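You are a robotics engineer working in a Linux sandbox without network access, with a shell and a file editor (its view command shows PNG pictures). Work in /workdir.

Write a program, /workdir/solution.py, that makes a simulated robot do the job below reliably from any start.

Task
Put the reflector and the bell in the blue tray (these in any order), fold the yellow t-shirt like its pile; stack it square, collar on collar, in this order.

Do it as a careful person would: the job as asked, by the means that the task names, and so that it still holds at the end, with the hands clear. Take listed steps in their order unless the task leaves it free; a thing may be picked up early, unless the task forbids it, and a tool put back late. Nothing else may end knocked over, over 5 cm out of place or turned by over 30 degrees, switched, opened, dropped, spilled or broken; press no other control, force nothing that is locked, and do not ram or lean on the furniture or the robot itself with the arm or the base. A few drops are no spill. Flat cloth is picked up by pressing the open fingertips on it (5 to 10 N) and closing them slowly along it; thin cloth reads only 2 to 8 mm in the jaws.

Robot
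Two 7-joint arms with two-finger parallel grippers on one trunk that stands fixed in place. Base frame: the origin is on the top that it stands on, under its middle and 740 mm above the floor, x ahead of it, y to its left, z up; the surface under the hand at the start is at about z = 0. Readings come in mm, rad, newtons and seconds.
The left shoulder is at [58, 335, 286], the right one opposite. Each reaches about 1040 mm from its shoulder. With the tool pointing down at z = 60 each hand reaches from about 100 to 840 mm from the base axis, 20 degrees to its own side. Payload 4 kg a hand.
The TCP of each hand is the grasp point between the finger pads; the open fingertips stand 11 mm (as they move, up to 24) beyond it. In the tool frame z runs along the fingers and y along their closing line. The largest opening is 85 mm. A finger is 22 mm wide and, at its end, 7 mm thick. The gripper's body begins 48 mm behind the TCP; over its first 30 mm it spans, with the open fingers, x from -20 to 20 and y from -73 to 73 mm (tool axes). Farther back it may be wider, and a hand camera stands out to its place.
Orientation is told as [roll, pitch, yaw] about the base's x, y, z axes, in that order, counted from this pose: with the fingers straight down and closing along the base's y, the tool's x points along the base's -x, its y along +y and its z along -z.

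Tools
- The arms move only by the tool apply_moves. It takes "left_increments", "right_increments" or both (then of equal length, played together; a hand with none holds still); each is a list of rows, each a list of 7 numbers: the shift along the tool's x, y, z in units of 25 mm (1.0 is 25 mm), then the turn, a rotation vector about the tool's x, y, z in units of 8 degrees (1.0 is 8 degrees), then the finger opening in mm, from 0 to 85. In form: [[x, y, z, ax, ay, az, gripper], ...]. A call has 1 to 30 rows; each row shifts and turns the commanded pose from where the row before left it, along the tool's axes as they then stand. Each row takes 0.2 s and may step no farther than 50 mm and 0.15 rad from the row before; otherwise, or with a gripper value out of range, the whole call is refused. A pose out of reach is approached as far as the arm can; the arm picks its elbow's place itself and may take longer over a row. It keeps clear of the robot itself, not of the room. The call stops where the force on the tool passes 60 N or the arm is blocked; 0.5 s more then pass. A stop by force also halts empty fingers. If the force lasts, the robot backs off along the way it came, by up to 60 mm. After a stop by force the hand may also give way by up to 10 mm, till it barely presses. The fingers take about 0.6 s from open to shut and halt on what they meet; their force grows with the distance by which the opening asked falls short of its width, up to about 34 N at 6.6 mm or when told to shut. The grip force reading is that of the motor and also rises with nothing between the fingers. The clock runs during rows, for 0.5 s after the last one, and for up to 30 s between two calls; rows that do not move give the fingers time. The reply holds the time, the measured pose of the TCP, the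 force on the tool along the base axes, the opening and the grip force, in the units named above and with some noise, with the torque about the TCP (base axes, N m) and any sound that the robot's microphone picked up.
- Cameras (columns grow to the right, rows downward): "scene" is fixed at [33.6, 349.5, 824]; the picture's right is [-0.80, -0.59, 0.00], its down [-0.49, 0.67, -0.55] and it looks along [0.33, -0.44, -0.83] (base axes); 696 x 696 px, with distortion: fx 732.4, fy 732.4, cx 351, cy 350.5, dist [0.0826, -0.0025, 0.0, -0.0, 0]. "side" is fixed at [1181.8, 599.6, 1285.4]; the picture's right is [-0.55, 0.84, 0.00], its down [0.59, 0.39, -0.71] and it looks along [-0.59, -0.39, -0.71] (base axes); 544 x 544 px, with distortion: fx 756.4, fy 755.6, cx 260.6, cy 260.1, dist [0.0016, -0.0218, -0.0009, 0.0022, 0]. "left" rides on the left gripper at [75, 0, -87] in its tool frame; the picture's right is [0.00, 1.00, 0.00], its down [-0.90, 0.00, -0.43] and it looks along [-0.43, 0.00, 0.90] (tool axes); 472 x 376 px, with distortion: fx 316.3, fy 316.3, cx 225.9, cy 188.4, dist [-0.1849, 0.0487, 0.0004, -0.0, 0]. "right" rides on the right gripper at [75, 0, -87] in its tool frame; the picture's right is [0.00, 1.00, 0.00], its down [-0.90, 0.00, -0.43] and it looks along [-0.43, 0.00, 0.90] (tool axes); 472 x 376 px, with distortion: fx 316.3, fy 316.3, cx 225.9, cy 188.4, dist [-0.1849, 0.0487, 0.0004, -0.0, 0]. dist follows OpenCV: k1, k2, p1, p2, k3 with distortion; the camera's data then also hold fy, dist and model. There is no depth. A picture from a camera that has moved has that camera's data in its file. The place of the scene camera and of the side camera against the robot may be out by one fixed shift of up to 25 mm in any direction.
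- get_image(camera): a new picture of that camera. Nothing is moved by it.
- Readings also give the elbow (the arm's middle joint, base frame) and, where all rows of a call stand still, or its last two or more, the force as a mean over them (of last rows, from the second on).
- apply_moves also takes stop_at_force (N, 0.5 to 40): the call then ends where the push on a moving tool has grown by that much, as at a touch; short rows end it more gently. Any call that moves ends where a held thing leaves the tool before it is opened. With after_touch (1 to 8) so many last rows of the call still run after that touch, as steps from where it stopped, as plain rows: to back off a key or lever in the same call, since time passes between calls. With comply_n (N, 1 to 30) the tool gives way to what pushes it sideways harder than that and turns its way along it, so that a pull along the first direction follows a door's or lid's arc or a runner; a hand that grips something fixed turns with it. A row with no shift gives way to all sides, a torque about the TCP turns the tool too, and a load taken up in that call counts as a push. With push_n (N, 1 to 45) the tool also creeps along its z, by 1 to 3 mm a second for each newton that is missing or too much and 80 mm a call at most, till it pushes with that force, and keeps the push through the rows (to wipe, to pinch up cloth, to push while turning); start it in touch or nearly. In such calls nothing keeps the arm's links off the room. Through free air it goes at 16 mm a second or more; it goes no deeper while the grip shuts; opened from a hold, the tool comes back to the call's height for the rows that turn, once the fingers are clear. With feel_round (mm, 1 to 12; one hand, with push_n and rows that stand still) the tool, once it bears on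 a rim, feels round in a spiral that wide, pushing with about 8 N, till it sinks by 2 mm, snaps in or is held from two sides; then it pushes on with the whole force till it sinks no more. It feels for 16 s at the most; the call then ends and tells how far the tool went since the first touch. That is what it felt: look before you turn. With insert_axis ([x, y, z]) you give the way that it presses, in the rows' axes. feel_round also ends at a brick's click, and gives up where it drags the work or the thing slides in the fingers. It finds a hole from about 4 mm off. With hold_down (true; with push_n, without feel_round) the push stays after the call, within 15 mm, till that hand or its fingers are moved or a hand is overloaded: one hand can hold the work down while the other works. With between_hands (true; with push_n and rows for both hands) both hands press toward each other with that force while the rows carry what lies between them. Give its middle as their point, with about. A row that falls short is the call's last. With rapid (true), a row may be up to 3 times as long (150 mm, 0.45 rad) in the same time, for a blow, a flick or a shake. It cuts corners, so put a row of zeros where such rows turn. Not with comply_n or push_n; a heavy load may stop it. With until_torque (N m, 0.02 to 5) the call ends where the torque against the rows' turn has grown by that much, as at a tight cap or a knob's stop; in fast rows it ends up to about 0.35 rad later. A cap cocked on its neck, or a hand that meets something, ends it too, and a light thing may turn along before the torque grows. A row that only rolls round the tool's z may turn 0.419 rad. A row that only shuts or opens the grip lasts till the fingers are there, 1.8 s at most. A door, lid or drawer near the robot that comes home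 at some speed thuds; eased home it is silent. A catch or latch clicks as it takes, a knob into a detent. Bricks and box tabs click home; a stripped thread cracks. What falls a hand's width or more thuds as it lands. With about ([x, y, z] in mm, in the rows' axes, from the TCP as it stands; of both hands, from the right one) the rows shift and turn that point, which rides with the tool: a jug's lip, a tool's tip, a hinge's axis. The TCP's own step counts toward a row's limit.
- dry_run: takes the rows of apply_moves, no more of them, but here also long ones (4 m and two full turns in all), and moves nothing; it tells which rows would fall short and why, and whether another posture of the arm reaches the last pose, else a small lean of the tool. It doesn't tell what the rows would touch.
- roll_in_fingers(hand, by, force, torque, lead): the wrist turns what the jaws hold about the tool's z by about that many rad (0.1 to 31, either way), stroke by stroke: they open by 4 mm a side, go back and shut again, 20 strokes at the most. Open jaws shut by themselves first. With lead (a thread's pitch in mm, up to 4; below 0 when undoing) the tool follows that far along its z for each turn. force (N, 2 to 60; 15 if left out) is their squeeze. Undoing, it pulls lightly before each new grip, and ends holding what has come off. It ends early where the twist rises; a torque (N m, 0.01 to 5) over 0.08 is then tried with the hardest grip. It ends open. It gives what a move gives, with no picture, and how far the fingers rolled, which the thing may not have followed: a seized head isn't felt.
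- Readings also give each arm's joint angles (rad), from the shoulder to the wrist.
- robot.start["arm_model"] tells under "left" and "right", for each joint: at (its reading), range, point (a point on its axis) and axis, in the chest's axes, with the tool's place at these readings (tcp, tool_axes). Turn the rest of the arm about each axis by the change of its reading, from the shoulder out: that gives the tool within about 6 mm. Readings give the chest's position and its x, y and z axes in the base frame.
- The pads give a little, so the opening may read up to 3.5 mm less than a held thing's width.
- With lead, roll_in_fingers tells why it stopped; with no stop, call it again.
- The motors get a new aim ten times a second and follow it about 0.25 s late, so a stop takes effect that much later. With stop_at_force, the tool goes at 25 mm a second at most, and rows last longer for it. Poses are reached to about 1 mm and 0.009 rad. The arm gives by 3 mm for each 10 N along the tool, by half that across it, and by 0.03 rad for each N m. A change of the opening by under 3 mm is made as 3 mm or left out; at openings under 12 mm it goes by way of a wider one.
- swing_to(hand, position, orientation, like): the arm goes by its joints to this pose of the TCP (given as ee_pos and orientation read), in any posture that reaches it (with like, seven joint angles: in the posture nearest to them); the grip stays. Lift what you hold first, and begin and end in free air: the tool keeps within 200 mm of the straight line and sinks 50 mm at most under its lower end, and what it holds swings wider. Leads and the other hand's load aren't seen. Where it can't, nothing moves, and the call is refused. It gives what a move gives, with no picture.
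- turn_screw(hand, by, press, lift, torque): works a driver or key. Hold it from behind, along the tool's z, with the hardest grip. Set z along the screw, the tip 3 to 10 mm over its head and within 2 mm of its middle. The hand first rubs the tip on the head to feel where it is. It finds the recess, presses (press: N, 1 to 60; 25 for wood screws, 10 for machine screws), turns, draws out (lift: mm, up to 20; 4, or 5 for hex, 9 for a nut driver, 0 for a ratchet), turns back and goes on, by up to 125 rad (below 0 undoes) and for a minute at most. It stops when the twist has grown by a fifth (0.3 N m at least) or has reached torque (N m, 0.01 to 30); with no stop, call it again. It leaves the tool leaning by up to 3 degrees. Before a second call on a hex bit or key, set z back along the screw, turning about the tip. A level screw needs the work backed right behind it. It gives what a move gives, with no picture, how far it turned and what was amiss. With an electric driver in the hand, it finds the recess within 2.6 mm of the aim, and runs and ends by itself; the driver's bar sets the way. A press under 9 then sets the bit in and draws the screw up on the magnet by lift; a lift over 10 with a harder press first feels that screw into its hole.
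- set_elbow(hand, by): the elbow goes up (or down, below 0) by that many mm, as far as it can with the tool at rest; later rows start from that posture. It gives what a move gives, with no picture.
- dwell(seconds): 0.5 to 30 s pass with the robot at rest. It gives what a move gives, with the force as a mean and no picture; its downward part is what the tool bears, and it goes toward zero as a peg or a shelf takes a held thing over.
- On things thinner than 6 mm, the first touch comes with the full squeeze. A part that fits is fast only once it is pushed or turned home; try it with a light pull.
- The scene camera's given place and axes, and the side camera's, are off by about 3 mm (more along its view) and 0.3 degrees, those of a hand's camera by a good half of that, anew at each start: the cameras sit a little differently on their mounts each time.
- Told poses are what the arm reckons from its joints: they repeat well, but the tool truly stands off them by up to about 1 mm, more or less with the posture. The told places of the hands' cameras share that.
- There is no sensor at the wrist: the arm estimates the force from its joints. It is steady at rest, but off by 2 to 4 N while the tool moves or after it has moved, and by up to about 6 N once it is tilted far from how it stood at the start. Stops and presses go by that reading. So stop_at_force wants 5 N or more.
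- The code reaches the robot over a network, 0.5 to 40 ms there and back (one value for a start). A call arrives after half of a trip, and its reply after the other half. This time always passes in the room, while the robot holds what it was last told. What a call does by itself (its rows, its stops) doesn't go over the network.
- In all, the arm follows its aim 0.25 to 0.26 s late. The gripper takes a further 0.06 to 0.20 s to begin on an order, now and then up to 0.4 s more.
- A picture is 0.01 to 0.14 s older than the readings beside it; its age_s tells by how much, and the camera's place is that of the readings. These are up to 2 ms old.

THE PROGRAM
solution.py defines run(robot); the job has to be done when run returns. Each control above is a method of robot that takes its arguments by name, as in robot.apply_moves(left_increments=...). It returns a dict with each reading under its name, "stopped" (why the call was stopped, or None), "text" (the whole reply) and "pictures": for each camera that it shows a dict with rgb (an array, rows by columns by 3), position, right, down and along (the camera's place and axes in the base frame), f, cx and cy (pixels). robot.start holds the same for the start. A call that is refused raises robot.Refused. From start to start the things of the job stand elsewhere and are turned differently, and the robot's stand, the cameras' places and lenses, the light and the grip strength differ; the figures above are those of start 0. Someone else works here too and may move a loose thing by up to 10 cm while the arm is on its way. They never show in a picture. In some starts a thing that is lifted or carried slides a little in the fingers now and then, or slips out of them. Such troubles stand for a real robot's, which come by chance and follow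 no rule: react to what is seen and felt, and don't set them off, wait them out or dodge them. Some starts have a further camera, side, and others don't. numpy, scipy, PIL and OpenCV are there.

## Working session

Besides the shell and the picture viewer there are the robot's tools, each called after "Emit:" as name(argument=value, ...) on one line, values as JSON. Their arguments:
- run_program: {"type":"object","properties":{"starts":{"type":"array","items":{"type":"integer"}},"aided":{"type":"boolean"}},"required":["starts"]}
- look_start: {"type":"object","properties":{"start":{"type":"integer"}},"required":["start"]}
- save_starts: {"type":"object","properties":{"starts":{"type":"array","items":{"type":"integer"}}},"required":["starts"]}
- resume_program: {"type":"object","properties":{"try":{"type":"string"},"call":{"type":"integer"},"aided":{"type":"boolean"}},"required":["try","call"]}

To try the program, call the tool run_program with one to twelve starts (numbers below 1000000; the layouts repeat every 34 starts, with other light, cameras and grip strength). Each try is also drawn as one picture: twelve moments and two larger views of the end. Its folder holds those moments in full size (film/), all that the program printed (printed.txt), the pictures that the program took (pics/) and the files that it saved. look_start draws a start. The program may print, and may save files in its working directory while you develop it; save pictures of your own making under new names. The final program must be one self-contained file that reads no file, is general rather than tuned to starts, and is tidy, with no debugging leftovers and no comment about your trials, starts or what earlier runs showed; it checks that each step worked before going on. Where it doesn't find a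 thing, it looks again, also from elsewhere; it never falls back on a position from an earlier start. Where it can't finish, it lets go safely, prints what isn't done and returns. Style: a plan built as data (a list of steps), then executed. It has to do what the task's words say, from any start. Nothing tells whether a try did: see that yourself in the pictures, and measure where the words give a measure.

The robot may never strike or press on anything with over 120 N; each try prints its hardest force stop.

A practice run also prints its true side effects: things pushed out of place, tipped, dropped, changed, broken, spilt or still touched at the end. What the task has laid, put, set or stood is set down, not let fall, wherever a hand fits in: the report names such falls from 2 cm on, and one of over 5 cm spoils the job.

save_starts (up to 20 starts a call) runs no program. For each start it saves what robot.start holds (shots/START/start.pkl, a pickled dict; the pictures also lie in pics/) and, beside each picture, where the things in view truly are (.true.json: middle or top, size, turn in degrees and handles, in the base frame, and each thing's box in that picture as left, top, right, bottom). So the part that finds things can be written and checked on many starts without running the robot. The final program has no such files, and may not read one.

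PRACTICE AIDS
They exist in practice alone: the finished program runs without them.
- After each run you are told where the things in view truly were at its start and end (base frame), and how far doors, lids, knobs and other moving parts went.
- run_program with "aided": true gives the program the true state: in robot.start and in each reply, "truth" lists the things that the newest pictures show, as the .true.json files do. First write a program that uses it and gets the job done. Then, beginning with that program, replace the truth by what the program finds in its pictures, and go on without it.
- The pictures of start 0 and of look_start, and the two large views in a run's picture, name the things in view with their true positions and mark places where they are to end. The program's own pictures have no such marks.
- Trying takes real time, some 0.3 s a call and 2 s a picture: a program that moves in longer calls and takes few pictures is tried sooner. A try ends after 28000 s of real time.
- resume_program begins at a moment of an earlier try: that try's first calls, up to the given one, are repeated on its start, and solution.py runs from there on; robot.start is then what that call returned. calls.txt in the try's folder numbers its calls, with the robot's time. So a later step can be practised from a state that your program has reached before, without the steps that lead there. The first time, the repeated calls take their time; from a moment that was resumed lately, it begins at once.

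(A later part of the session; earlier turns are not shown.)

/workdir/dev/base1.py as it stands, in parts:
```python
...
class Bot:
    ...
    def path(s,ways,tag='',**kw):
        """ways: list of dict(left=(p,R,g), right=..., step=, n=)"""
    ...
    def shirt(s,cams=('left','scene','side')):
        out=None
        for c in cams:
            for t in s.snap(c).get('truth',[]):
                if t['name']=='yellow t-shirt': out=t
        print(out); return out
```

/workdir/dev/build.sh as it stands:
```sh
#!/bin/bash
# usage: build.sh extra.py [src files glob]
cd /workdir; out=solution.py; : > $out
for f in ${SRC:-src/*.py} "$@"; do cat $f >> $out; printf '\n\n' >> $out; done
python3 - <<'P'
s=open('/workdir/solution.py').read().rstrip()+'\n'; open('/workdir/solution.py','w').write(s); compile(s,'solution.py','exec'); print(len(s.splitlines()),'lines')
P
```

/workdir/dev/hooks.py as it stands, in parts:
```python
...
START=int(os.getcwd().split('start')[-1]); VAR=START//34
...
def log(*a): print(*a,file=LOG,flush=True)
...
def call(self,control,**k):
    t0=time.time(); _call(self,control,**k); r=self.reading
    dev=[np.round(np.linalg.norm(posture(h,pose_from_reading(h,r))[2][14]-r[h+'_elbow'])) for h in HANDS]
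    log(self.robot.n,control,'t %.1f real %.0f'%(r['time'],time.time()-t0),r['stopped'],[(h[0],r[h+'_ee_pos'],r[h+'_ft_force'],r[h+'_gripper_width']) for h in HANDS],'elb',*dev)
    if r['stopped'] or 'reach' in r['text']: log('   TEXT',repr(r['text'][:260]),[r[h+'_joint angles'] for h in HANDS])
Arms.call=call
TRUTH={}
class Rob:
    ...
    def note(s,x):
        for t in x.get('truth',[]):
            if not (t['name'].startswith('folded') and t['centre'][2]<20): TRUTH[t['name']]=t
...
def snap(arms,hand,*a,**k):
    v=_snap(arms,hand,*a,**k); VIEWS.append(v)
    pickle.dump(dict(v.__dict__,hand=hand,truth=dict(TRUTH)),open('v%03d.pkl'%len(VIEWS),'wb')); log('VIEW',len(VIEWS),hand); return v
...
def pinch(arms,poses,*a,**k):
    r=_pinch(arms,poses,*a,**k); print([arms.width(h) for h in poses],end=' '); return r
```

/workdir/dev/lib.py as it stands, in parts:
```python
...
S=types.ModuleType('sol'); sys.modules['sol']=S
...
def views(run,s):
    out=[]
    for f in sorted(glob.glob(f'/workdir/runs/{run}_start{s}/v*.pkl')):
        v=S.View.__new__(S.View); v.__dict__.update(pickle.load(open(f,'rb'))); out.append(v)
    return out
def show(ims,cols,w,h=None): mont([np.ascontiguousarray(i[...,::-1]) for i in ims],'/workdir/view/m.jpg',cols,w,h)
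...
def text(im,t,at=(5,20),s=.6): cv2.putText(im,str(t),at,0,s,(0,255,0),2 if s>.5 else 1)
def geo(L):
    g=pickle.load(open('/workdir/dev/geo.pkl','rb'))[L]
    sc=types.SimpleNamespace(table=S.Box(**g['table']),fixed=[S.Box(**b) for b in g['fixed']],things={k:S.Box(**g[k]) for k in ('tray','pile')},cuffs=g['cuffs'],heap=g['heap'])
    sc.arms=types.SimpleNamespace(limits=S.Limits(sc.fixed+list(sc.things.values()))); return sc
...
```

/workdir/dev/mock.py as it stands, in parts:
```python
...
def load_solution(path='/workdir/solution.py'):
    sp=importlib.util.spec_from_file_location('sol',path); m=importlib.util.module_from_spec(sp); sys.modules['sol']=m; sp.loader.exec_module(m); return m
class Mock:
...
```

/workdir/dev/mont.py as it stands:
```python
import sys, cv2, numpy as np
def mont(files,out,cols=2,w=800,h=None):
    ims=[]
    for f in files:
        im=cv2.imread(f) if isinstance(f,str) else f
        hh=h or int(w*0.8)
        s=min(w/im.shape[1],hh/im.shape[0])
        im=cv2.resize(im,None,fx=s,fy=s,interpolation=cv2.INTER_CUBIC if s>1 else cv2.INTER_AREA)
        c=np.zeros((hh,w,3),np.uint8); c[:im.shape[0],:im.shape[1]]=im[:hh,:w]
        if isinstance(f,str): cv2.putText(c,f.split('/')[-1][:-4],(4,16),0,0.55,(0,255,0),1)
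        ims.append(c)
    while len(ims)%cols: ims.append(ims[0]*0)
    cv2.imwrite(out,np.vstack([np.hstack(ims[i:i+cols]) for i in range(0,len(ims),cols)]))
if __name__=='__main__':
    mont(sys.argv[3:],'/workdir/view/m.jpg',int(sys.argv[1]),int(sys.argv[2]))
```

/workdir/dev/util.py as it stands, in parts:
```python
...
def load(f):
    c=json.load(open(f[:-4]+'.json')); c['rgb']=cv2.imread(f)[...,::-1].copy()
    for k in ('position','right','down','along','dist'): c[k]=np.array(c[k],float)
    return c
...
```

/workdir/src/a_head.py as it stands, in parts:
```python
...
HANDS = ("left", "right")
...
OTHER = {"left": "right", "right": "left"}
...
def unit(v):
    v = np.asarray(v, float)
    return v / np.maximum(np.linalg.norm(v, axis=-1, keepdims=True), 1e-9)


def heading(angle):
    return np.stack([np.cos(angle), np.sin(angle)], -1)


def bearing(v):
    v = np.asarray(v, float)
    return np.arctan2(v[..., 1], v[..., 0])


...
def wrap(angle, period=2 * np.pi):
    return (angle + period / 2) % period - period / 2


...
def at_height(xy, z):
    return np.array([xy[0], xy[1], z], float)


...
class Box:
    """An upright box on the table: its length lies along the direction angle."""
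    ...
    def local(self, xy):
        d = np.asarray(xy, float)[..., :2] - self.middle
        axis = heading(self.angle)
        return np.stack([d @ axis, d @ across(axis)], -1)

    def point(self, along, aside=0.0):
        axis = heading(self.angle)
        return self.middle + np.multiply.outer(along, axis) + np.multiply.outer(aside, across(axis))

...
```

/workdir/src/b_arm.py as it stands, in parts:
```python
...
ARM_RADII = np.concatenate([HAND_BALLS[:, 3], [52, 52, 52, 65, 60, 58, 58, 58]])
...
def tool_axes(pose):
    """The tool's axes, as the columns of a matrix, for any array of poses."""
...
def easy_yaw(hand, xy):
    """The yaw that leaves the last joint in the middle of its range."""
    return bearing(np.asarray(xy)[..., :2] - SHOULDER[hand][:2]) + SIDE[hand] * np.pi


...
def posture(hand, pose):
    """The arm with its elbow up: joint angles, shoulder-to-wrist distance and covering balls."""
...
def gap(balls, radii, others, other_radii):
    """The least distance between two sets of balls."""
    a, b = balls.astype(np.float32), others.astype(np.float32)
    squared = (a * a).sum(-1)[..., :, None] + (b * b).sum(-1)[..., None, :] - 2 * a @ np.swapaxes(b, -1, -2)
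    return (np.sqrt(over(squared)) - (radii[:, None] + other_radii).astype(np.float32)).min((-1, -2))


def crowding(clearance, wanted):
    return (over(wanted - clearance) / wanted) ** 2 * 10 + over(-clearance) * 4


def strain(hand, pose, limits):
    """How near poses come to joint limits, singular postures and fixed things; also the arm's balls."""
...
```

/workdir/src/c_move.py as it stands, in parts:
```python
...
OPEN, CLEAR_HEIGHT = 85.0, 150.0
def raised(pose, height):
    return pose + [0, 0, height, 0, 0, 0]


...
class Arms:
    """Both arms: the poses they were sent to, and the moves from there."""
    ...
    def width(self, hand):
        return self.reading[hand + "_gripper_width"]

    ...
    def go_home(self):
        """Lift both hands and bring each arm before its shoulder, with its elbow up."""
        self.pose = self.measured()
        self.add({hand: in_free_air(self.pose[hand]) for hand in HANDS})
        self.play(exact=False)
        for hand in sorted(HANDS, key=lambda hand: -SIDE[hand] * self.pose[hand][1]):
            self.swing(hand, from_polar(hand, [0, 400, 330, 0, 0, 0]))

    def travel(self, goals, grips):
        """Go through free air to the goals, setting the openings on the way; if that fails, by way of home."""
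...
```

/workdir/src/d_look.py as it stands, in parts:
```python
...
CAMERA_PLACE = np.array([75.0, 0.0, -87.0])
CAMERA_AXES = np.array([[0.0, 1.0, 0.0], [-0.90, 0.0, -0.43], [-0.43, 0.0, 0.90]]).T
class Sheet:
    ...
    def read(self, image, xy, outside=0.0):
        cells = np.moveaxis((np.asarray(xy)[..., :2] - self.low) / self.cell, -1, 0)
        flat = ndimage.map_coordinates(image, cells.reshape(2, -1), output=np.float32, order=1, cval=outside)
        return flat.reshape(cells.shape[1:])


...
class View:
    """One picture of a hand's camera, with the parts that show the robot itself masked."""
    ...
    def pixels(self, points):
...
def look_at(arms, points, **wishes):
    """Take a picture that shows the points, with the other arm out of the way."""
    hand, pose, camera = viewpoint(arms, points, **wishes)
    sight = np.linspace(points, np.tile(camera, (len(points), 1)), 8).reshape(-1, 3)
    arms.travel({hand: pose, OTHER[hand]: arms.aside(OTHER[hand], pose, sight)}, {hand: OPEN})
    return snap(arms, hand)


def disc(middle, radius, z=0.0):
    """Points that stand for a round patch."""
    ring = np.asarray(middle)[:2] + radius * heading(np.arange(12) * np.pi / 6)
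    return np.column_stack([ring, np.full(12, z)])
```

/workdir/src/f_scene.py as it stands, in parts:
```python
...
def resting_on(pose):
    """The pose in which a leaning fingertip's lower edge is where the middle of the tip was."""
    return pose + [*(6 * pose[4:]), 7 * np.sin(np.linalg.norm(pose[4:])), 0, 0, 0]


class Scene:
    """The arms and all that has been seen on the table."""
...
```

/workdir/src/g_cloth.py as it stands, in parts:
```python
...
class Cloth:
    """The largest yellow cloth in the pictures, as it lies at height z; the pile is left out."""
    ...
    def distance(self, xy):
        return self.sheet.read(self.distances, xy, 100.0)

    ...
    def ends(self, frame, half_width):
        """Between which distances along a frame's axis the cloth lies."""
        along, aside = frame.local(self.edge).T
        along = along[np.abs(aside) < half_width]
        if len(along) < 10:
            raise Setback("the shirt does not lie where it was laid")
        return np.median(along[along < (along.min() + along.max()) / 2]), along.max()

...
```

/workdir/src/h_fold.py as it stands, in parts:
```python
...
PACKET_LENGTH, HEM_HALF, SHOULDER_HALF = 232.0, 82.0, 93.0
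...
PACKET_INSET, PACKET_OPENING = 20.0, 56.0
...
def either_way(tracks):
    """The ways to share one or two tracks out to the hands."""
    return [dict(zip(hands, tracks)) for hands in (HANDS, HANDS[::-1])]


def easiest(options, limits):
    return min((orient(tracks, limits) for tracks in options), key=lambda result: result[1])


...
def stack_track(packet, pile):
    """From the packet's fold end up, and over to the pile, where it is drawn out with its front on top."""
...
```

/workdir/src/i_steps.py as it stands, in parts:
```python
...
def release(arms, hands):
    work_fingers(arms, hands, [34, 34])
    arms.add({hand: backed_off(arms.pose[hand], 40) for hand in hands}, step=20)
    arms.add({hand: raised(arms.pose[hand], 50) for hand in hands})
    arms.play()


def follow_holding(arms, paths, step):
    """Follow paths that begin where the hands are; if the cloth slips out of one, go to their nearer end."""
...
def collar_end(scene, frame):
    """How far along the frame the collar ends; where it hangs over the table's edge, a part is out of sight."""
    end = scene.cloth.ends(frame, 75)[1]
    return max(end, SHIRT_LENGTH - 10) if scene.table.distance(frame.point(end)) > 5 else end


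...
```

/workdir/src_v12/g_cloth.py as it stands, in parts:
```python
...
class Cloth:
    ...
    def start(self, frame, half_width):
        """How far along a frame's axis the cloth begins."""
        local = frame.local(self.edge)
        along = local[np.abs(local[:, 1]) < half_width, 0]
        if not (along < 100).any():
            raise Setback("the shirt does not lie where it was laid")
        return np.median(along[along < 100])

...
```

View /workdir/view/m.jpg

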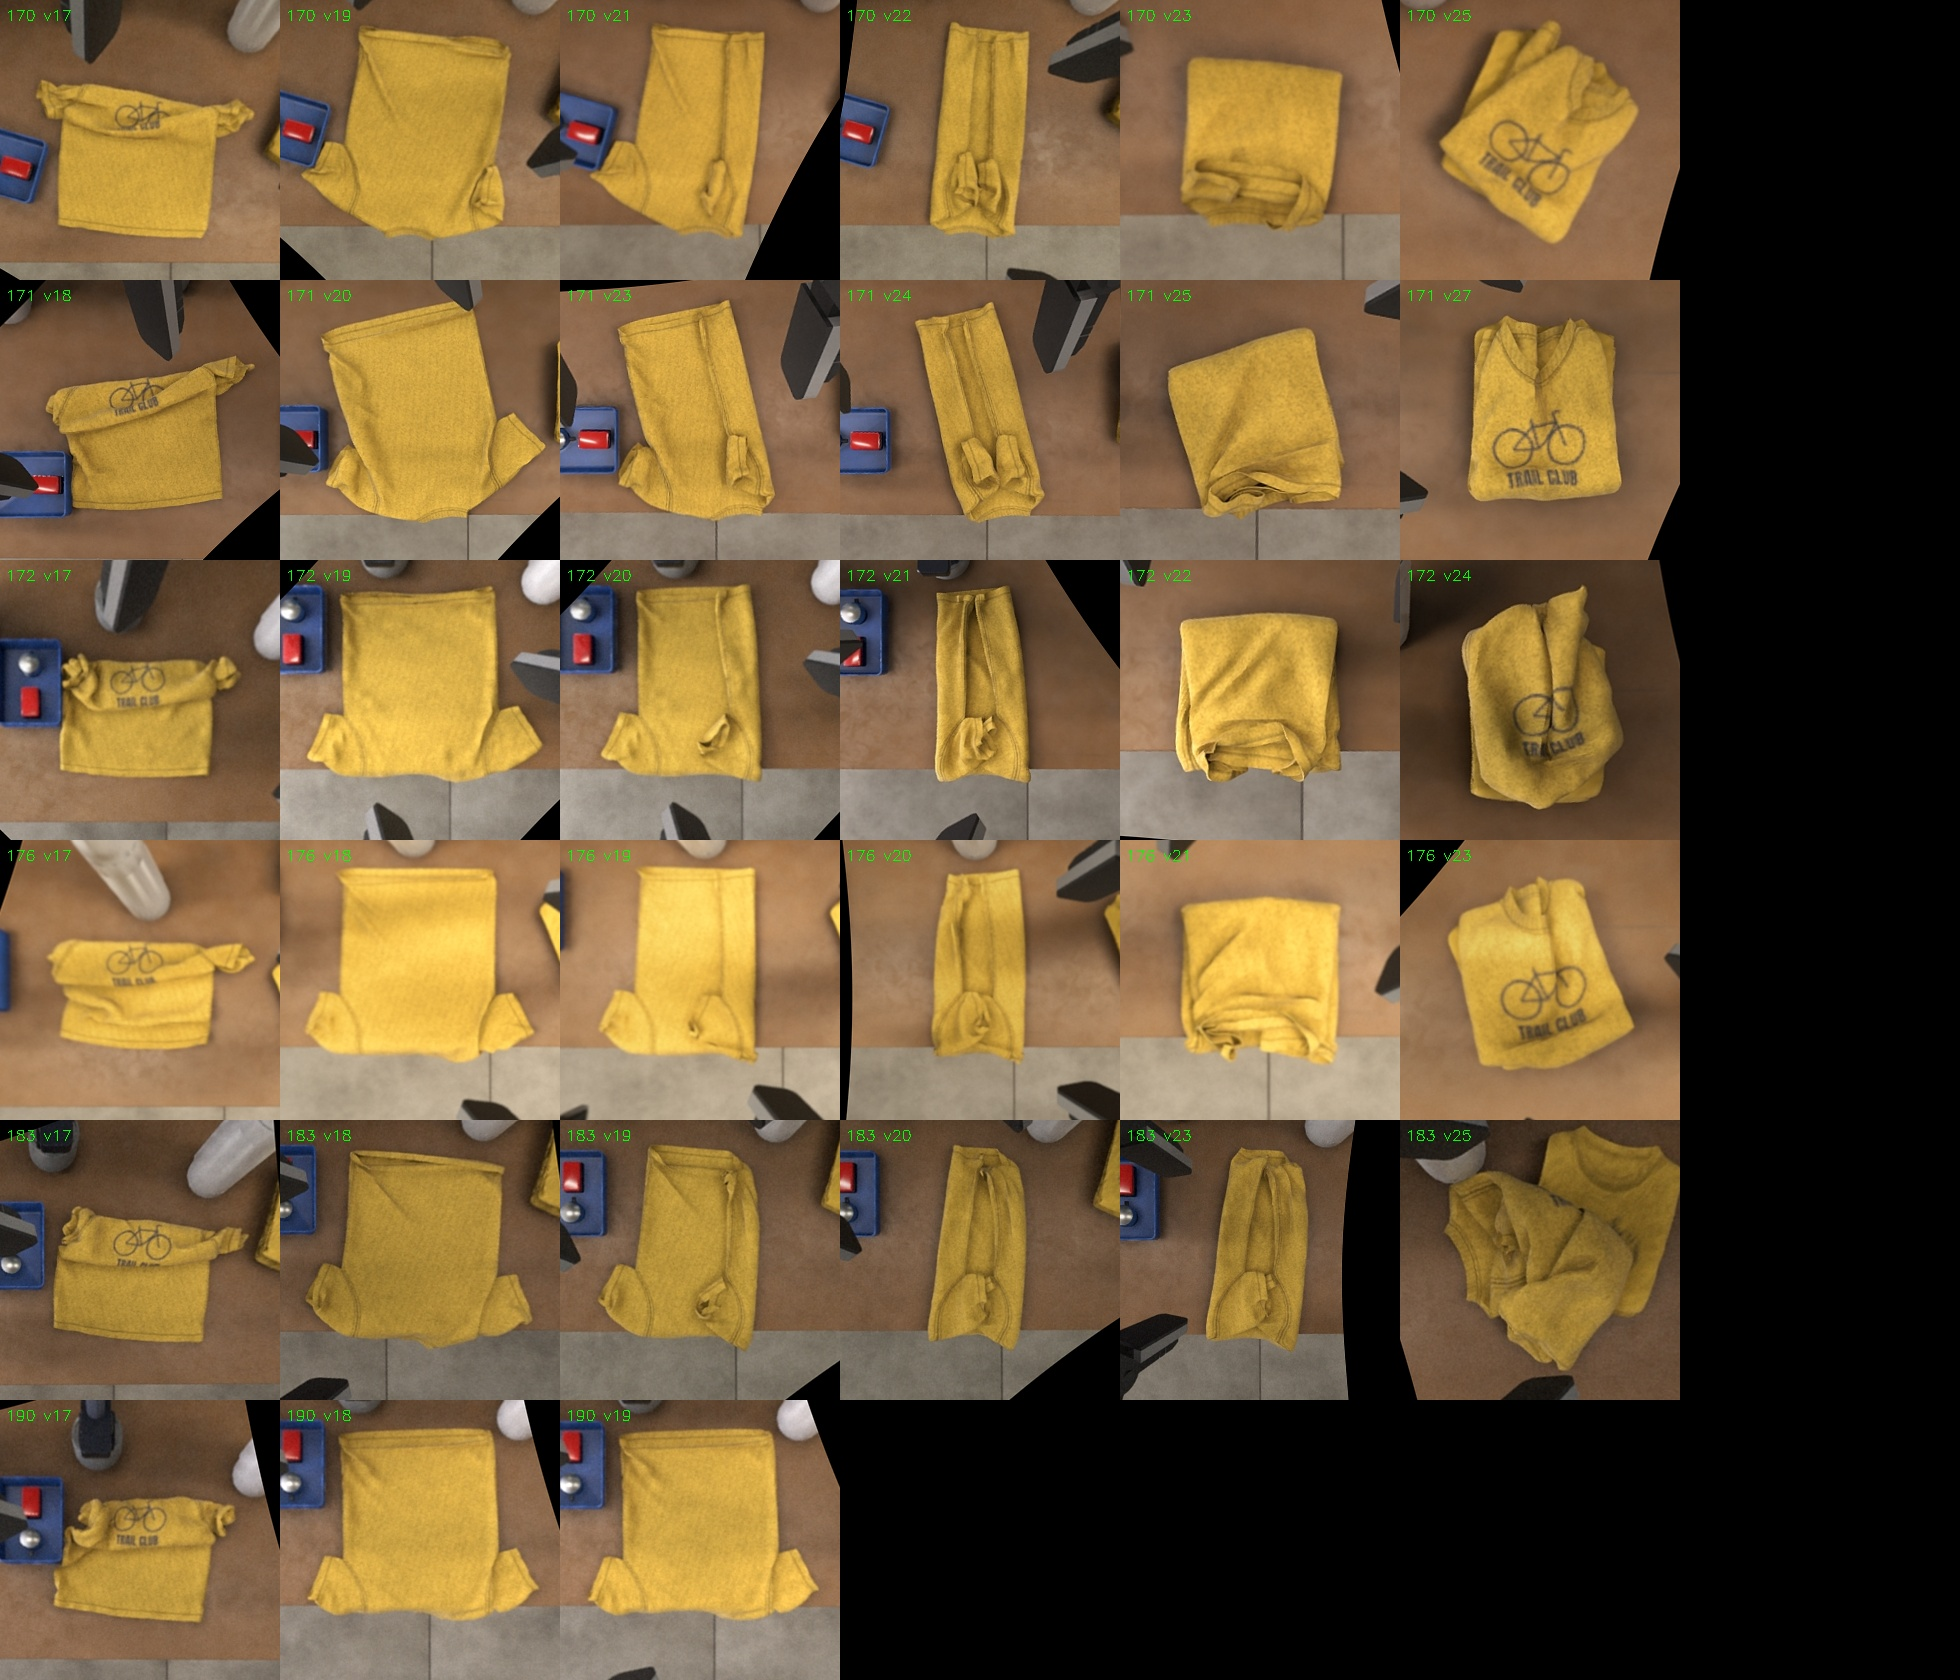

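```bash
cd /workdir && sed -i "s/repr(r\['text'\]\[:260\])/repr([l for l in r['text'].split('\\\\n') if 'reach' in l or 'short' in l])/; s/if r\['stopped'\] or 'reach' in r\['text'\]/if 'reach' in r['text'] or 'block' in str(r['stopped'])/" dev/hooks.py && grep -n TEXT dev/hooks.py | cut -c1-250; grep -v TEXT runs/013_start190/log.txt | tail -12 | cut -c1-330; echo; grep -v TEXT runs/013_start183/log.txt | grep -A6 "^CARRY" | tail -16 | head -7| cut -c1-330; cd dev; python3 - <<'P'
from lib import *
for L in range(34):
    g=geo(L); p=g.things['pile']; print(L,np.round(p.middle).astype(int).tolist(),round(np.degrees(S.wrap(p.angle+np.pi))),'behind',round(-g.table.distance(p.point(115+100))), end=' | ')
P
ls ../runs/013_start172; tail -22 ../runs/013_start172/calls.txt | cut -c1-120
```

```text
11:    if 'reach' in r['text'] or 'block' in str(r['stopped']): log('   TEXT',repr([l for l in r['text'].split('\n') if 'reach' in l or 'short' in l]),[r[h+'_joint angles'] for h in HANDS])
61 apply_moves t 144.8 real 5 None [('l', [539.3, 289.5, 263.4], [0.7, 1.1, 0.0], 33.7), ('r', [375.5, -6.7, 512.6], [-1.5, -1.8, 0.5], 85.2)] elb 48.0 89.0
VIEW 19 right
SEE 19 62 134756 0.0 Box(middle=array([102., 112.]), angle=np.float64(0.0), length=0, width=0, height=0.0) {'name': 'yellow t-shirt', 'centre': [315.0, 127.0, 1.0], 'corners': [[92.0, 263.0, 14.0], [101.0, -39.0, 12.0], [432.0, -106.0, 8.0], [414.0, 365.0, 7.0]], 'top_z': 18.0, 'own_corners': [[108.0, -39.0, 18.0], [92.0, 263.0,
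CARRY 62 3.0 {'left': [410.0, 356.0, 1.0, 182.0, -7.0, -0.0, 418.0, 114.0, 12.0, 182.0, -7.0, -0.0], 'right': [97.0, 275.0, 1.0, -193.0, -37.0, 9.0, 101.0, 147.0, 12.0, -193.0, -37.0, 9.0]}
63 apply_moves t 149.9 real 8 None [('l', [412.9, 356.7, 173.3], [0.8, 0.5, 0.5], 36.7), ('r', [122.8, 260.0, 186.1], [-0.7, -2.7, -0.8], 36.4)] elb 45.0 75.0
64 apply_moves t 150.6 real 2 None [('l', [413.2, 356.5, 173.3], [0.9, 0.5, 0.4], 36.7), ('r', [123.0, 259.9, 186.6], [-0.8, -2.6, -0.7], 36.4)] elb 44.0 75.0
65 swing_to t 152.6 real 3 None [('l', [459.8, 329.4, 354.3], [-1.0, 1.0, 0.7], 36.7), ('r', [123.0, 259.9, 186.4], [-0.6, -2.6, -0.8], 36.4)] elb 6.0 75.0
66 swing_to t 156.9 real 5 None [('l', [459.8, 329.6, 354.0], [-1.1, 1.0, 0.8], 36.7), ('r', [459.9, -330.8, 354.5], [1.1, 0.8, -0.6], 36.4)] elb 6.0 9.0
67 apply_moves t 161.3 real 8 None [('l', [413.0, 356.5, 172.7], [-0.3, 0.7, 0.6], 36.7), ('r', [120.5, 266.3, 171.1], [1.1, -2.5, 0.3], 36.4)] elb 5.0 47.0
68 apply_moves t 162.4 real 2 None [('l', [413.3, 356.3, 172.8], [-0.3, 1.1, 0.2], 36.7), ('r', [121.0, 266.0, 171.3], [1.2, -2.3, 0.1], 36.4)] elb 4.0 48.0
69 apply_moves t 167.0 real 6 None [('l', [533.8, 412.0, 264.2], [0.2, 1.0, -1.3], 36.7), ('r', [339.1, 12.3, 511.0], [0.6, -1.7, 0.0], 85.2)] elb 2.0 59.0
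VIEW 20 right

--
CARRY 74 6.3 {'left': [130.0, 263.0, 1.0, 191.0, -37.0, -7.0, 457.0, 238.0, 22.0, 186.0, -35.0, -20.0], 'right': [122.0, 146.0, 1.0, -79.0, 0.0, 0.0, 449.0, 122.0, 22.0, -79.0, 0.0, 0.0]}
75 apply_moves t 201.2 real 6 None [('l', [141.3, 265.3, 93.4], [1.4, -0.5, 0.4], 40.0), ('r', [121.3, 146.5, 94.3], [1.2, -0.7, 0.4], 40.4)] elb 18.0 86.0
76 apply_moves t 205.0 real 33 None [('l', [140.1, 264.0, 26.6], [-0.1, -4.9, 9.4], 0.0), ('r', [122.5, 146.8, 26.7], [2.1, 3.8, 3.2], 2.8)] elb 10.0 83.0
77 apply_moves t 207.1 real 18 None [('l', [164.7, 269.5, 105.6], [-0.8, -1.4, 0.1], 34.0), ('r', [122.7, 145.5, 116.0], [1.3, -1.0, -1.9], 34.0)] elb 21.0 85.0
CARRIED False
78 apply_moves t 210.6 real 5 None [('l', [533.9, 414.0, 263.0], [0.0, -0.1, 0.6], 34.0), ('r', [430.3, 176.1, 303.4], [0.9, 0.5, -0.4], 85.2)] elb 34.0 72.0
0 [279, 481] -33 behind 220 | 1 [349, 355] -3 behind 332 | 2 [197, 544] 1 behind 103 | 3 [236, 90] -9 behind 147 | 4 [227, 522] 3 behind 133 | 5 [352, 497] 21 behind 397 | 6 [281, 48] 19 behind 188 | 7 [344, 497] -23 behind 267 | 8 [266, 411] -26 behind 324 | 9 [275, 429] 17 behind 316 | 10 [390, 555] -26 behind 303 | 11 [254, -71] 46 behind 365 | 12 [235, 70] 23 behind 150 | 13 [165, 528] -16 behind 208 | 14 [295, 381] 16 behind 282 | 15 [185, 550] -29 behind 247 | 16 [428, 536] 6 behind 386 | 17 [353, 479] -32 behind 276 | 18 [300, 496] -2 behind 202 | 19 [318, 562] 25 behind 369 | 20 [138, 572] -16 behind 52 | 21 [203, 496] 0 behind 238 | 22 [291, 619] -7 behind 330 | 23 [318, 455] 30 behind 330 | 24 [290, 440] -3 behind 325 | 25 [383, 434] 14 behind 295 | 26 [125, 541] 25 behind 182 | 27 [339, 403] 5 behind 365 | 28 [242, 83] 17 behind 286 | 29 [255, 540] -6 behind 288 | 30 [350, 399] 8 behind 387 | 31 [280, 494] 17 behind 320 | 32 [331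, 210] -6 behind 368 | 33 [276, 330] 15 behind 319 | calls.txt
film
film.png
log.txt
pics
printed.txt
solution.py
state047.pkl
state056.pkl
state067.pkl
state076.pkl
state083.pkl
state092.pkl
v001.pkl
v002.pkl
v003.pkl
v004.pkl
v005.pkl
v006.pkl
v007.pkl
v008.pkl
v009.pkl
v010.pkl
v011.pkl
v012.pkl
v013.pkl
v014.pkl
v015.pkl
v016.pkl
v017.pkl
v018.pkl
v019.pkl
v020.pkl
v021.pkl
v022.pkl
v023.pkl
v024.pkl
v025.pkl
80 209.2 s apply_moves
81 215.9 s apply_moves
82 218.8 s apply_moves
83 218.8 s get_image
84 226.1 s apply_moves
85 228.5 s apply_moves
86 231.9 s apply_moves
87 235.2 s apply_moves
88 237.5 s apply_moves
89 240.5 s apply_moves
90 240.5 s get_image
91 245.7 s apply_moves
92 245.8 s get_image
93 251.4 s apply_moves
94 256.8 s apply_moves
95 264.0 s apply_moves
96 266.8 s apply_moves
97 268.9 s apply_moves
98 274.9 s apply_moves
99 274.9 s get_image
100 274.9 s get_image
101 274.9 s get_image
```

```bash
cd /workdir && cat > dev/x5.py <<'P'
import json, glob
EXP=json.load(open('/workdir/dev/exp.json'))
def restore(robot):
    d='/workdir/runs/%s/'%EXP['try']; st=pickle.load(open(sorted(glob.glob(d+'state*.pkl'))[-1],'rb'))
    scene=Scene(robot); scene.table=Box(**st['table']); scene.fixed=[Box(**b) for b in st['fixed']]
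    for n,b in st['things'].items(): scene.note(n,Box(**b))
    scene.frame=Box(**st['frame']); scene.place=Box(**st['place']); scene.shirt=Box(**st['shirt']); scene.seen=np.ones(scene.sheet.shape,bool)
    k=[int(l.split()[1]) for l in open(d+'log.txt') if l.startswith('SEE')][-1]
    v=View.__new__(View); v.__dict__.update(pickle.load(open(d+'v%03d.pkl'%k,'rb')))
    scene.cloth=Cloth([v],scene.shirt.middle,14.,scene.things['pile'])
    for h in HANDS: scene.arms.grip[h]=min(scene.arms.width(h),85)
    return scene
def watcher(arms,hand,target,others):
    g=np.array(list(itertools.product(np.arange(250,760,40),np.arange(-300,500,40),(200,280,360),np.radians((20,30,40,50)))))
    yaw=bearing(target[:2]-g[:,:2]); e=easy_yaw(hand,g); yaw=e+wrap(yaw-e)
    poses=np.column_stack([g[:,:3],yaw,g[:,3:]*heading(yaw)]); ax=tool_axes(poses)
    cam=poses[:,:3]+ax@(CAMERA_PLACE-[0,0,24]); d=target-cam; look=ax@CAMERA_AXES[:,2]
    c,b=strain(hand,poses,arms.limits)
    c+=crowding(gap(b[:,None],ARM_RADII,posture(OTHER[hand],others)[2][None],ARM_RADII).min(1),60)
    c+=30*np.arccos(np.clip((unit(d)*look).sum(1),-1,1))**2+np.abs(np.linalg.norm(d,axis=1)-480)/60+6*unit(d)[:,2]**2
    return poses[c.argmin()]
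def packet_of(scene):
    frame, cloth = scene.frame, scene.cloth
    fold, end = cloth.ends(frame, 50)[0], collar_end(scene, frame)
    aside = frame.local(cloth.sheet.xy[cloth.mask])[:, 1].mean()
    return Box(frame.point((fold + end) / 2, aside), frame.angle, end - fold, 2 * SHOULDER_HALF)
def filmed(scene,tracks,opening,stops,step=35):
    arms=scene.arms; paths,cost=easiest(either_way([tracks]),arms.limits); (hand,path),=paths.items(); o=OTHER[hand]
    log('PATH',hand,round(cost,1),np.round(np.column_stack([path[:,:3],np.degrees(path[:,3:])])).tolist())
    path[0]=resting_on(path[0])
    arms.travel({hand:raised(path[0],70),o:watcher(arms,o,at_height(scene.things['pile'].point(60),110),path)},{hand:opening,o:OPEN})
    pinch(arms,{hand:path[0]},opening); a=0
    for b in list(stops)+[len(path)-1]:
        follow_holding(arms,{hand:path[a:b+1]},step); a=b; snap(arms,o)
    release(arms,[hand]); snap(arms,o)
def run(robot):
    robot=Rob(robot); scene=restore(robot); globals().update(EXP.get('set',{}))
    exec(open('/workdir/dev/body.py').read(),dict(globals(),scene=scene,arms=scene.arms,pile=scene.things['pile'],robot=robot))
    log('END',len(VIEWS),TRUTH); print({k:TRUTH['yellow t-shirt'][k] for k in ('centre','top_z','corners')})
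P
cat > dev/body.py <<'P'
filmed(scene,stack_track(packet_of(scene),pile),PACKET_OPENING,[1,2,3,4,5,6,7])
look_at(arms,disc(pile.middle,170),nearest=400)
P
echo '{"try":"013_start172","set":{"PACKET_INSET":28,"PACKET_OPENING":72}}' > dev/exp.json
cat > dev/vv.py <<'P'
# vv.py RUN START [cols] : raw views of a run
from lib import *
import os
ims=[]
for a in sys.argv[1:]:
    run,s=a.split('_start'); V=views(run,s)[int(os.environ.get('FROM',0)):]
    for k,v in enumerate(V): im=v.rgb.copy(); text(im,f'{run} {k}',s=.5); ims.append(im)
show(ims,int(os.environ.get('C',5)),int(os.environ.get('W',380)))
P
dev/build.sh dev/hooks.py dev/x5.py; mkdir -p /tmp/m_start172; cd /tmp/m_start172 && OMP_NUM_THREADS=1 python3 - <<'P'
import sys; sys.path.insert(0,'/workdir/dev')
import mock
M=mock.load_solution(); r=mock.Mock(172,M); a=M.Arms(r); a.go_home(); r.start=dict(r.r)
try: M.run(r)
except KeyError as e: print('key',e)
print(open('log.txt').read()[:900])
P
```

```text
1564 linesTraceback (most recent call last):
  File "<stdin>", line 3, in <module>
  File "/workdir/solution.py", line 449, in go_home
    self.play(exact=False)
    ~~~~~~~~~^^^^^^^^^^^^^
  File "/workdir/solution.py", line 387, in play
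    self.call("apply_moves", **{hand + "_increments": part[hand] for hand in busy}, **options)
    ~~~~~~~~~^^^^^^^^^^^^^^^^^^^^^^^^^^^^^^^^^^^^^^^^^^^^^^^^^^^^^^^^^^^^^^^^^^^^^^^^^^^^^^^^^
  File "/workdir/solution.py", line 1491, in call
    log(self.robot.n,control,'t %.1f real %.0f'%(r['time'],time.time()-t0),r['stopped'],[(h[0],r[h+'_ee_pos'],r[h+'_ft_force'],r[h+'_gripper_width']) for h in HANDS],'elb',*dev)
        ^^^^^^^^^^^^
AttributeError: 'Mock' object has no attribute 'n'
```

```bash
cd /tmp/m_start172 && cat > /workdir/dev/mock5.py <<'P'
import sys,os,json; sys.path.insert(0,'/workdir/dev')
import mock
s=json.load(open('/workdir/dev/exp.json'))['try'].split('start')[1]; os.makedirs('/tmp/m_start'+s,exist_ok=True); os.chdir('/tmp/m_start'+s)
M=mock.load_solution(); r=mock.Mock(int(s),M); r.n=0; a=M.Arms(r); a.go_home(); r.start=dict(r.r)
try: M.run(r)
except KeyError as e: print('key',e)
print(''.join(l for l in open('log.txt') if l.startswith('PATH')))
P
OMP_NUM_THREADS=1 python3 /workdir/dev/mock5.py
```

```text
[3.0] {'centre': [258.0, 105.0, 32.0], 'top_z': 110.0, 'corners': [[150.0, 134.0, 2.0], [326.0, 2.0, 3.0], [364.0, 97.0, 10.0], [220.0, 224.0, 11.0]]}
PATH left 2.7 [[311.0, 72.0, 4.0, 107.0, -2.0, 7.0], [333.0, 73.0, 110.0, 107.0, -2.0, 7.0], [432.0, 77.0, 260.0, 106.0, -16.0, 3.0], [15.0, 540.0, 287.0, 102.0, -45.0, -4.0], [15.0, 540.0, 227.0, 102.0, -45.0, -4.0], [95.0, 541.0, 197.0, 102.0, -45.0, -4.0], [175.0, 541.0, 157.0, 102.0, -45.0, -4.0], [235.0, 542.0, 107.0, 102.0, -45.0, -4.0], [270.0, 542.0, 56.0, 103.0, -31.0, -0.0]]
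```

Emit:
resume_program(try="013_start172", call=92, aided=true)

```text
start 172: the program ran to its end; ended at 279 s after 22 calls; force stops 0; side effects: none; picture: runs/014_start172/film.png
truly, at the start (base frame, mm): reflector middle [368.0, -67.0, 12.0], turned 177.0 degrees; club tray top [165.0, -185.0, 4.0], turned 90.0 degrees; bell middle [204.0, -316.0, 18.0], turned -159.0 degrees; yellow t-shirt middle [258.0, 105.0, 32.0], its own corners (two of the hem, then the upper outer ends) [[346.0, 108.0, 2.0], [272.0, 100.0, 2.0], [218.0, 206.0, 1.0], [312.0, 26.0, 1.0]], the middle of its top edge [172.0, 133.0, 2.0], 21% lying open; blue tray middle [165.0, -185.0, 18.0], turned 90.0 degrees
truly, at the end (base frame, mm): reflector middle [202.0, -184.0, 16.0], turned -180.0 degrees; club tray top [165.0, -185.0, 4.0], turned 90.0 degrees; bell middle [120.0, -184.0, 22.0], turned -179.0 degrees; yellow t-shirt middle [185.0, 532.0, 59.0], its own corners (two of the hem, then the upper outer ends) [[134.0, 493.0, 53.0], [75.0, 579.0, 41.0], [136.0, 488.0, 59.0], [129.0, 534.0, 48.0]], the middle of its top edge [97.0, 510.0, 45.0], 26% lying open; folded yellow t-shirt middle [194.0, 543.0, 31.0], turned 90.0 degrees; folded yellow t-shirt middle [195.0, 552.0, 10.0], turned 87.0 degrees; blue tray middle [165.0, -185.0, 18.0], turned 90.0 degrees
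[6.7] {'centre': [185.0, 532.0, 59.0], 'top_z': 95.0, 'corners': [[68.0, 581.0, 91.0], [104.0, 440.0, 35.0], [297.0, 468.0, 66.0], [249.0, 632.0, 46.0]]}
```

```bash
ls /workdir/runs | tail -2
```

```text
013_start190
014_start172
```

```bash
cd /workdir && python3 dev/vv.py 014_start172; grep -c . runs/014_start172/log.txt; awk '/real/{s+=$6} END{print s}' runs/014_start172/log.txt
```

```text
24
225
```

View /workdir/view/m.jpg

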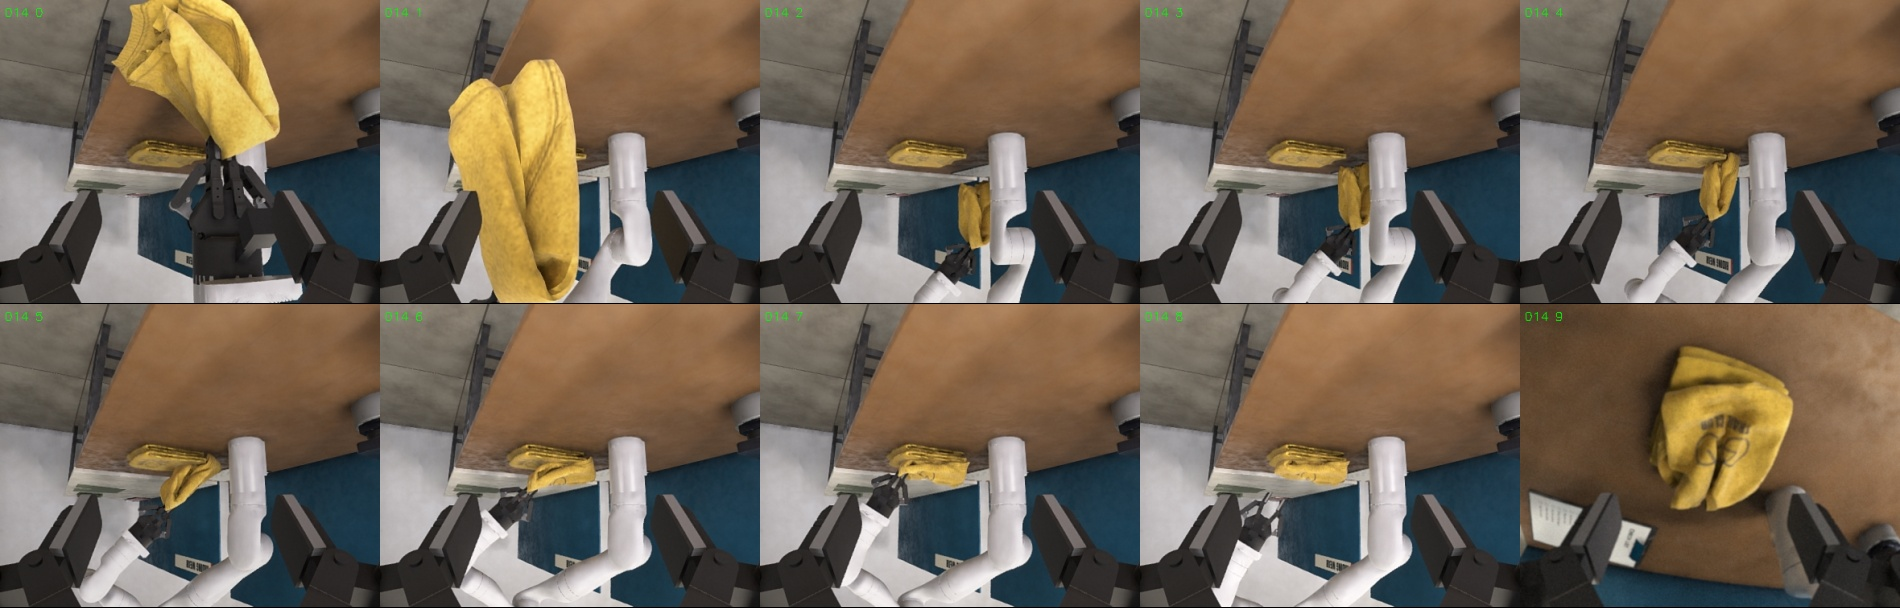

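```bash
cd /workdir/dev && cat > zoom.py <<'P'
# zoom.py TRY... : upright crops round the shirt
from lib import *
import os
ims=[]; R=float(os.environ.get('R',200))
for a in sys.argv[1:]:
    run,s=a.split('_start'); V=views(run,s)[int(os.environ.get('FROM',0)):]
    for k,v in enumerate(V):
        c=np.array(v.truth['yellow t-shirt']['centre']); d=S.unit(c-v.position)
        rt=S.unit(np.cross(d,[0,0,1.])) if abs(d[2])<.9 else np.array([0,1.,0]); dn=np.cross(d,rt); rt=np.cross(dn,d)
        g=np.linspace(-R,R,380); P=c+g[None,:,None]*rt+g[:,None,None]*dn
        im=cv2.remap(v.rgb,v.pixels(P).astype(np.float32),None,cv2.INTER_CUBIC); text(im,f'{run} {k}',s=.5); ims.append(im)
show(ims,int(os.environ.get('C',5)),int(os.environ.get('W',380)))
P
python3 zoom.py 014_start172
```

```text
(no output)
```

View /workdir/view/m.jpg

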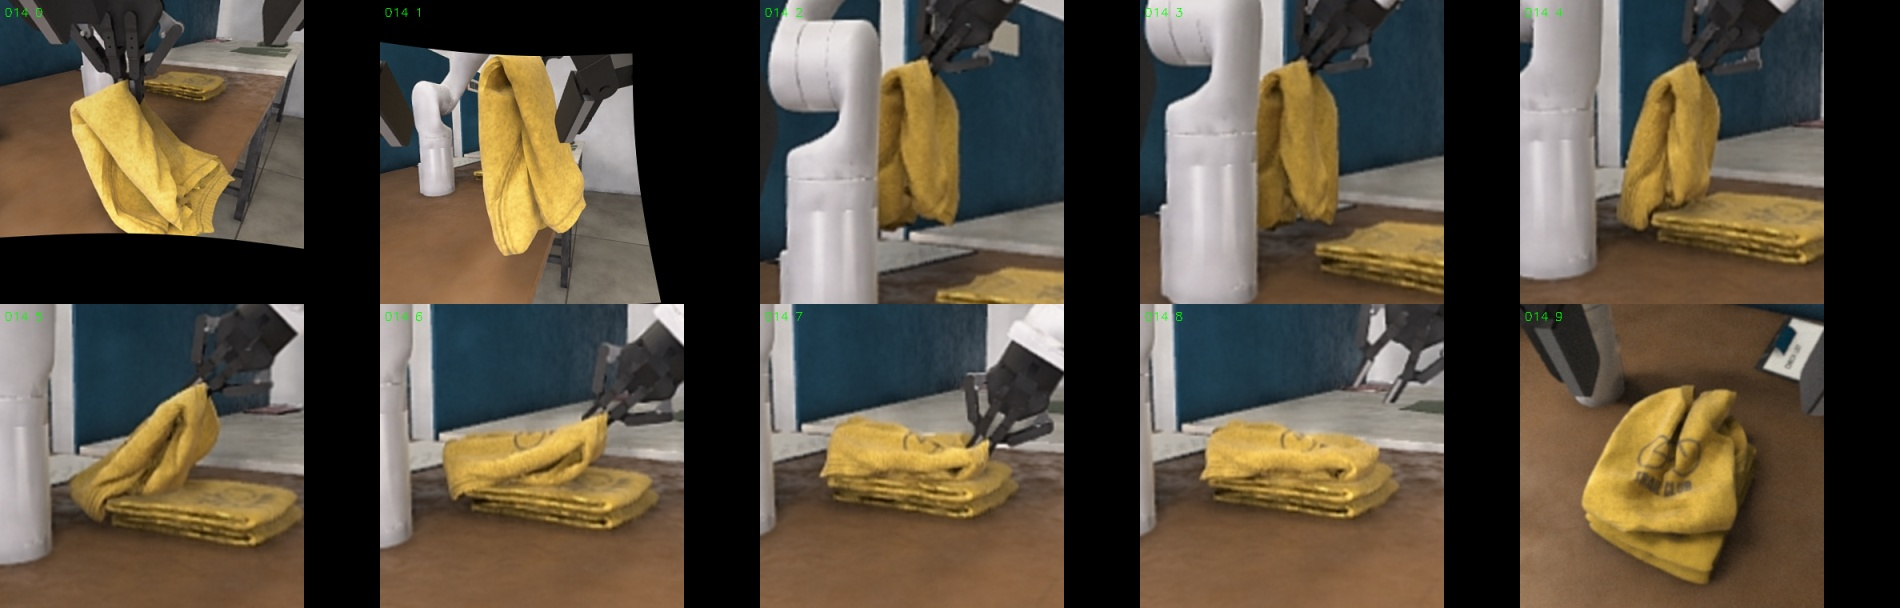

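```bash
cd /workdir/dev && python3 - <<'P'
import pickle,numpy as np
for L in (0,20):
    s=pickle.load(open(f'/workdir/shots/{L}/start.pkl','rb'))
    m=s['arm_model']
    print([k for k in s if k not in('pictures',)][:30] if L==0 else '', s['chest position'])
    for h in ('left','right'):
        print(h,{k:v for k,v in m[h].items() if k!='joints'} if isinstance(m[h],dict) else '')
        for j in m[h]['joints']: print('  ',j)
    break
P
cat t_model.py; grep -n "dry_run" *.py | head
```

```text
['stopped', 'text', 'time', 'left_ee_pos', 'left_orientation', 'left_ft_force', 'left_torque', 'left_gripper_width', 'left_grasp_force', 'left_joint angles', 'left_elbow', 'right_ee_pos', 'right_orientation', 'right_ft_force', 'right_torque', 'right_gripper_width', 'right_grasp_force', 'right_joint angles', 'right_elbow', 'chest position', 'chest axes', 'arm_model'] [-0.0, 0.1, 285.6]
left {'at': [-0.47927, 0.33755, -1.16902, 1.46992, 0.31015, 1.53624, 2.46318], 'range': [[-3.05433, 3.05433], [-2.19911, 2.19911], [-3.05433, 3.05433], [0.03491, 2.53073], [-3.05433, 3.05433], [-2.04204, 2.04204], [-3.05433, 3.05433]], 'point': [[60.0, 330.0, -128.3], [57.5, 334.8, 0.0], [116.4, 372.6, 198.5], [174.5, 399.9, 399.0], [332.8, 264.3, 393.9], [415.1, 197.6, 390.3], [415.1, 197.5, 222.8]], 'axis': [[0.0, 0.0, -1.0], [-0.4611, 0.8874, 0.0], [0.2939, 0.1527, 0.9436], [0.5903, 0.7474, -0.3048], [0.7776, -0.6279, -0.0339], [0.6282, 0.778, 0.0002], [0.0007, -0.0003, -1.0]], 'slides': [False, False, False, False, False, False, False], 'tcp': [415.2, 197.4, 80.8], 'tool_axes': [[-1.0, 0.0009, -0.0007], [0.0009, 1.0, -0.0003], [0.0007, -0.0003, -1.0]]}
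exec(open('src/a_head.py').read()+open('src/b_arm.py').read())
import pickle,time
np.set_printoptions(precision=2,suppress=True,linewidth=200)
for r in [dict(p=[450.3,-299.8,280],o=[0,0,-np.pi/2],q=[-0.059,0.236,-0.164,1.682,0.037,1.227,1.456],h='right'),
 dict(p=[449.9,330.2,279.9],o=[0,0,1.92],q=[-0.169,0.236,-0.209,1.684,0.052,1.227,1.168],h='left'),
 dict(p=[280.3,274.8,136.9],o=[0.002,0.208,2.227],q=[-0.435,0.054,-0.464,2.534,-0.323,0.449,1.171],h='left'),
 dict(p=[415.7,99.3,105.4],o=[0,.206,-.911],q=[0.541,0.808,-0.403,1.412,0.105,0.934,1.347],h='right'),
 dict(p=[421.9,66.2,247.9],o=[0,0,-3.136],q=[0.258,0.436,-0.536,1.564,0.225,1.201,-0.841],h='left'),
 dict(p=[330.3,179.5,259.8],o=[0,.442,0],q=[-0.326,0.592,-1.086,1.648,0.216,1.539,2.328],h='left'),]:
    h=r['h']; P=pose_from_reading(h,{h+'_orientation':r['o'],h+'_ee_pos':r['p'],h+'_joint angles':r['q']})
    j,s,b=posture(h,P); print(h,P,j,np.array(r['q']),s,strain(h,P,[])[0])
t=time.time()
pts=np.array([(520,0,100),(520,0,2),(540,0,250),(560,0,450),(420,0,300),(280,0,150),(130,0,8),(130,0,100)],float)
for yc in (60,150,-300):
  P,c=orient({h:Track(pts+[0,yc+SIDE[h]*155,0],[0,1,0,0,0,0,1,0]) for h in HANDS},[])
  print(yc,c,worst_strain(P,[]),time.time()-t)
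  for h in HANDS: print(h,np.degrees(P[h][:,3:]).round().tolist())
e4.py:14:        try: r=robot.dry_run(**rows)Traceback (most recent call last):
  File "<stdin>", line 8, in <module>
KeyError: 'joints'
```

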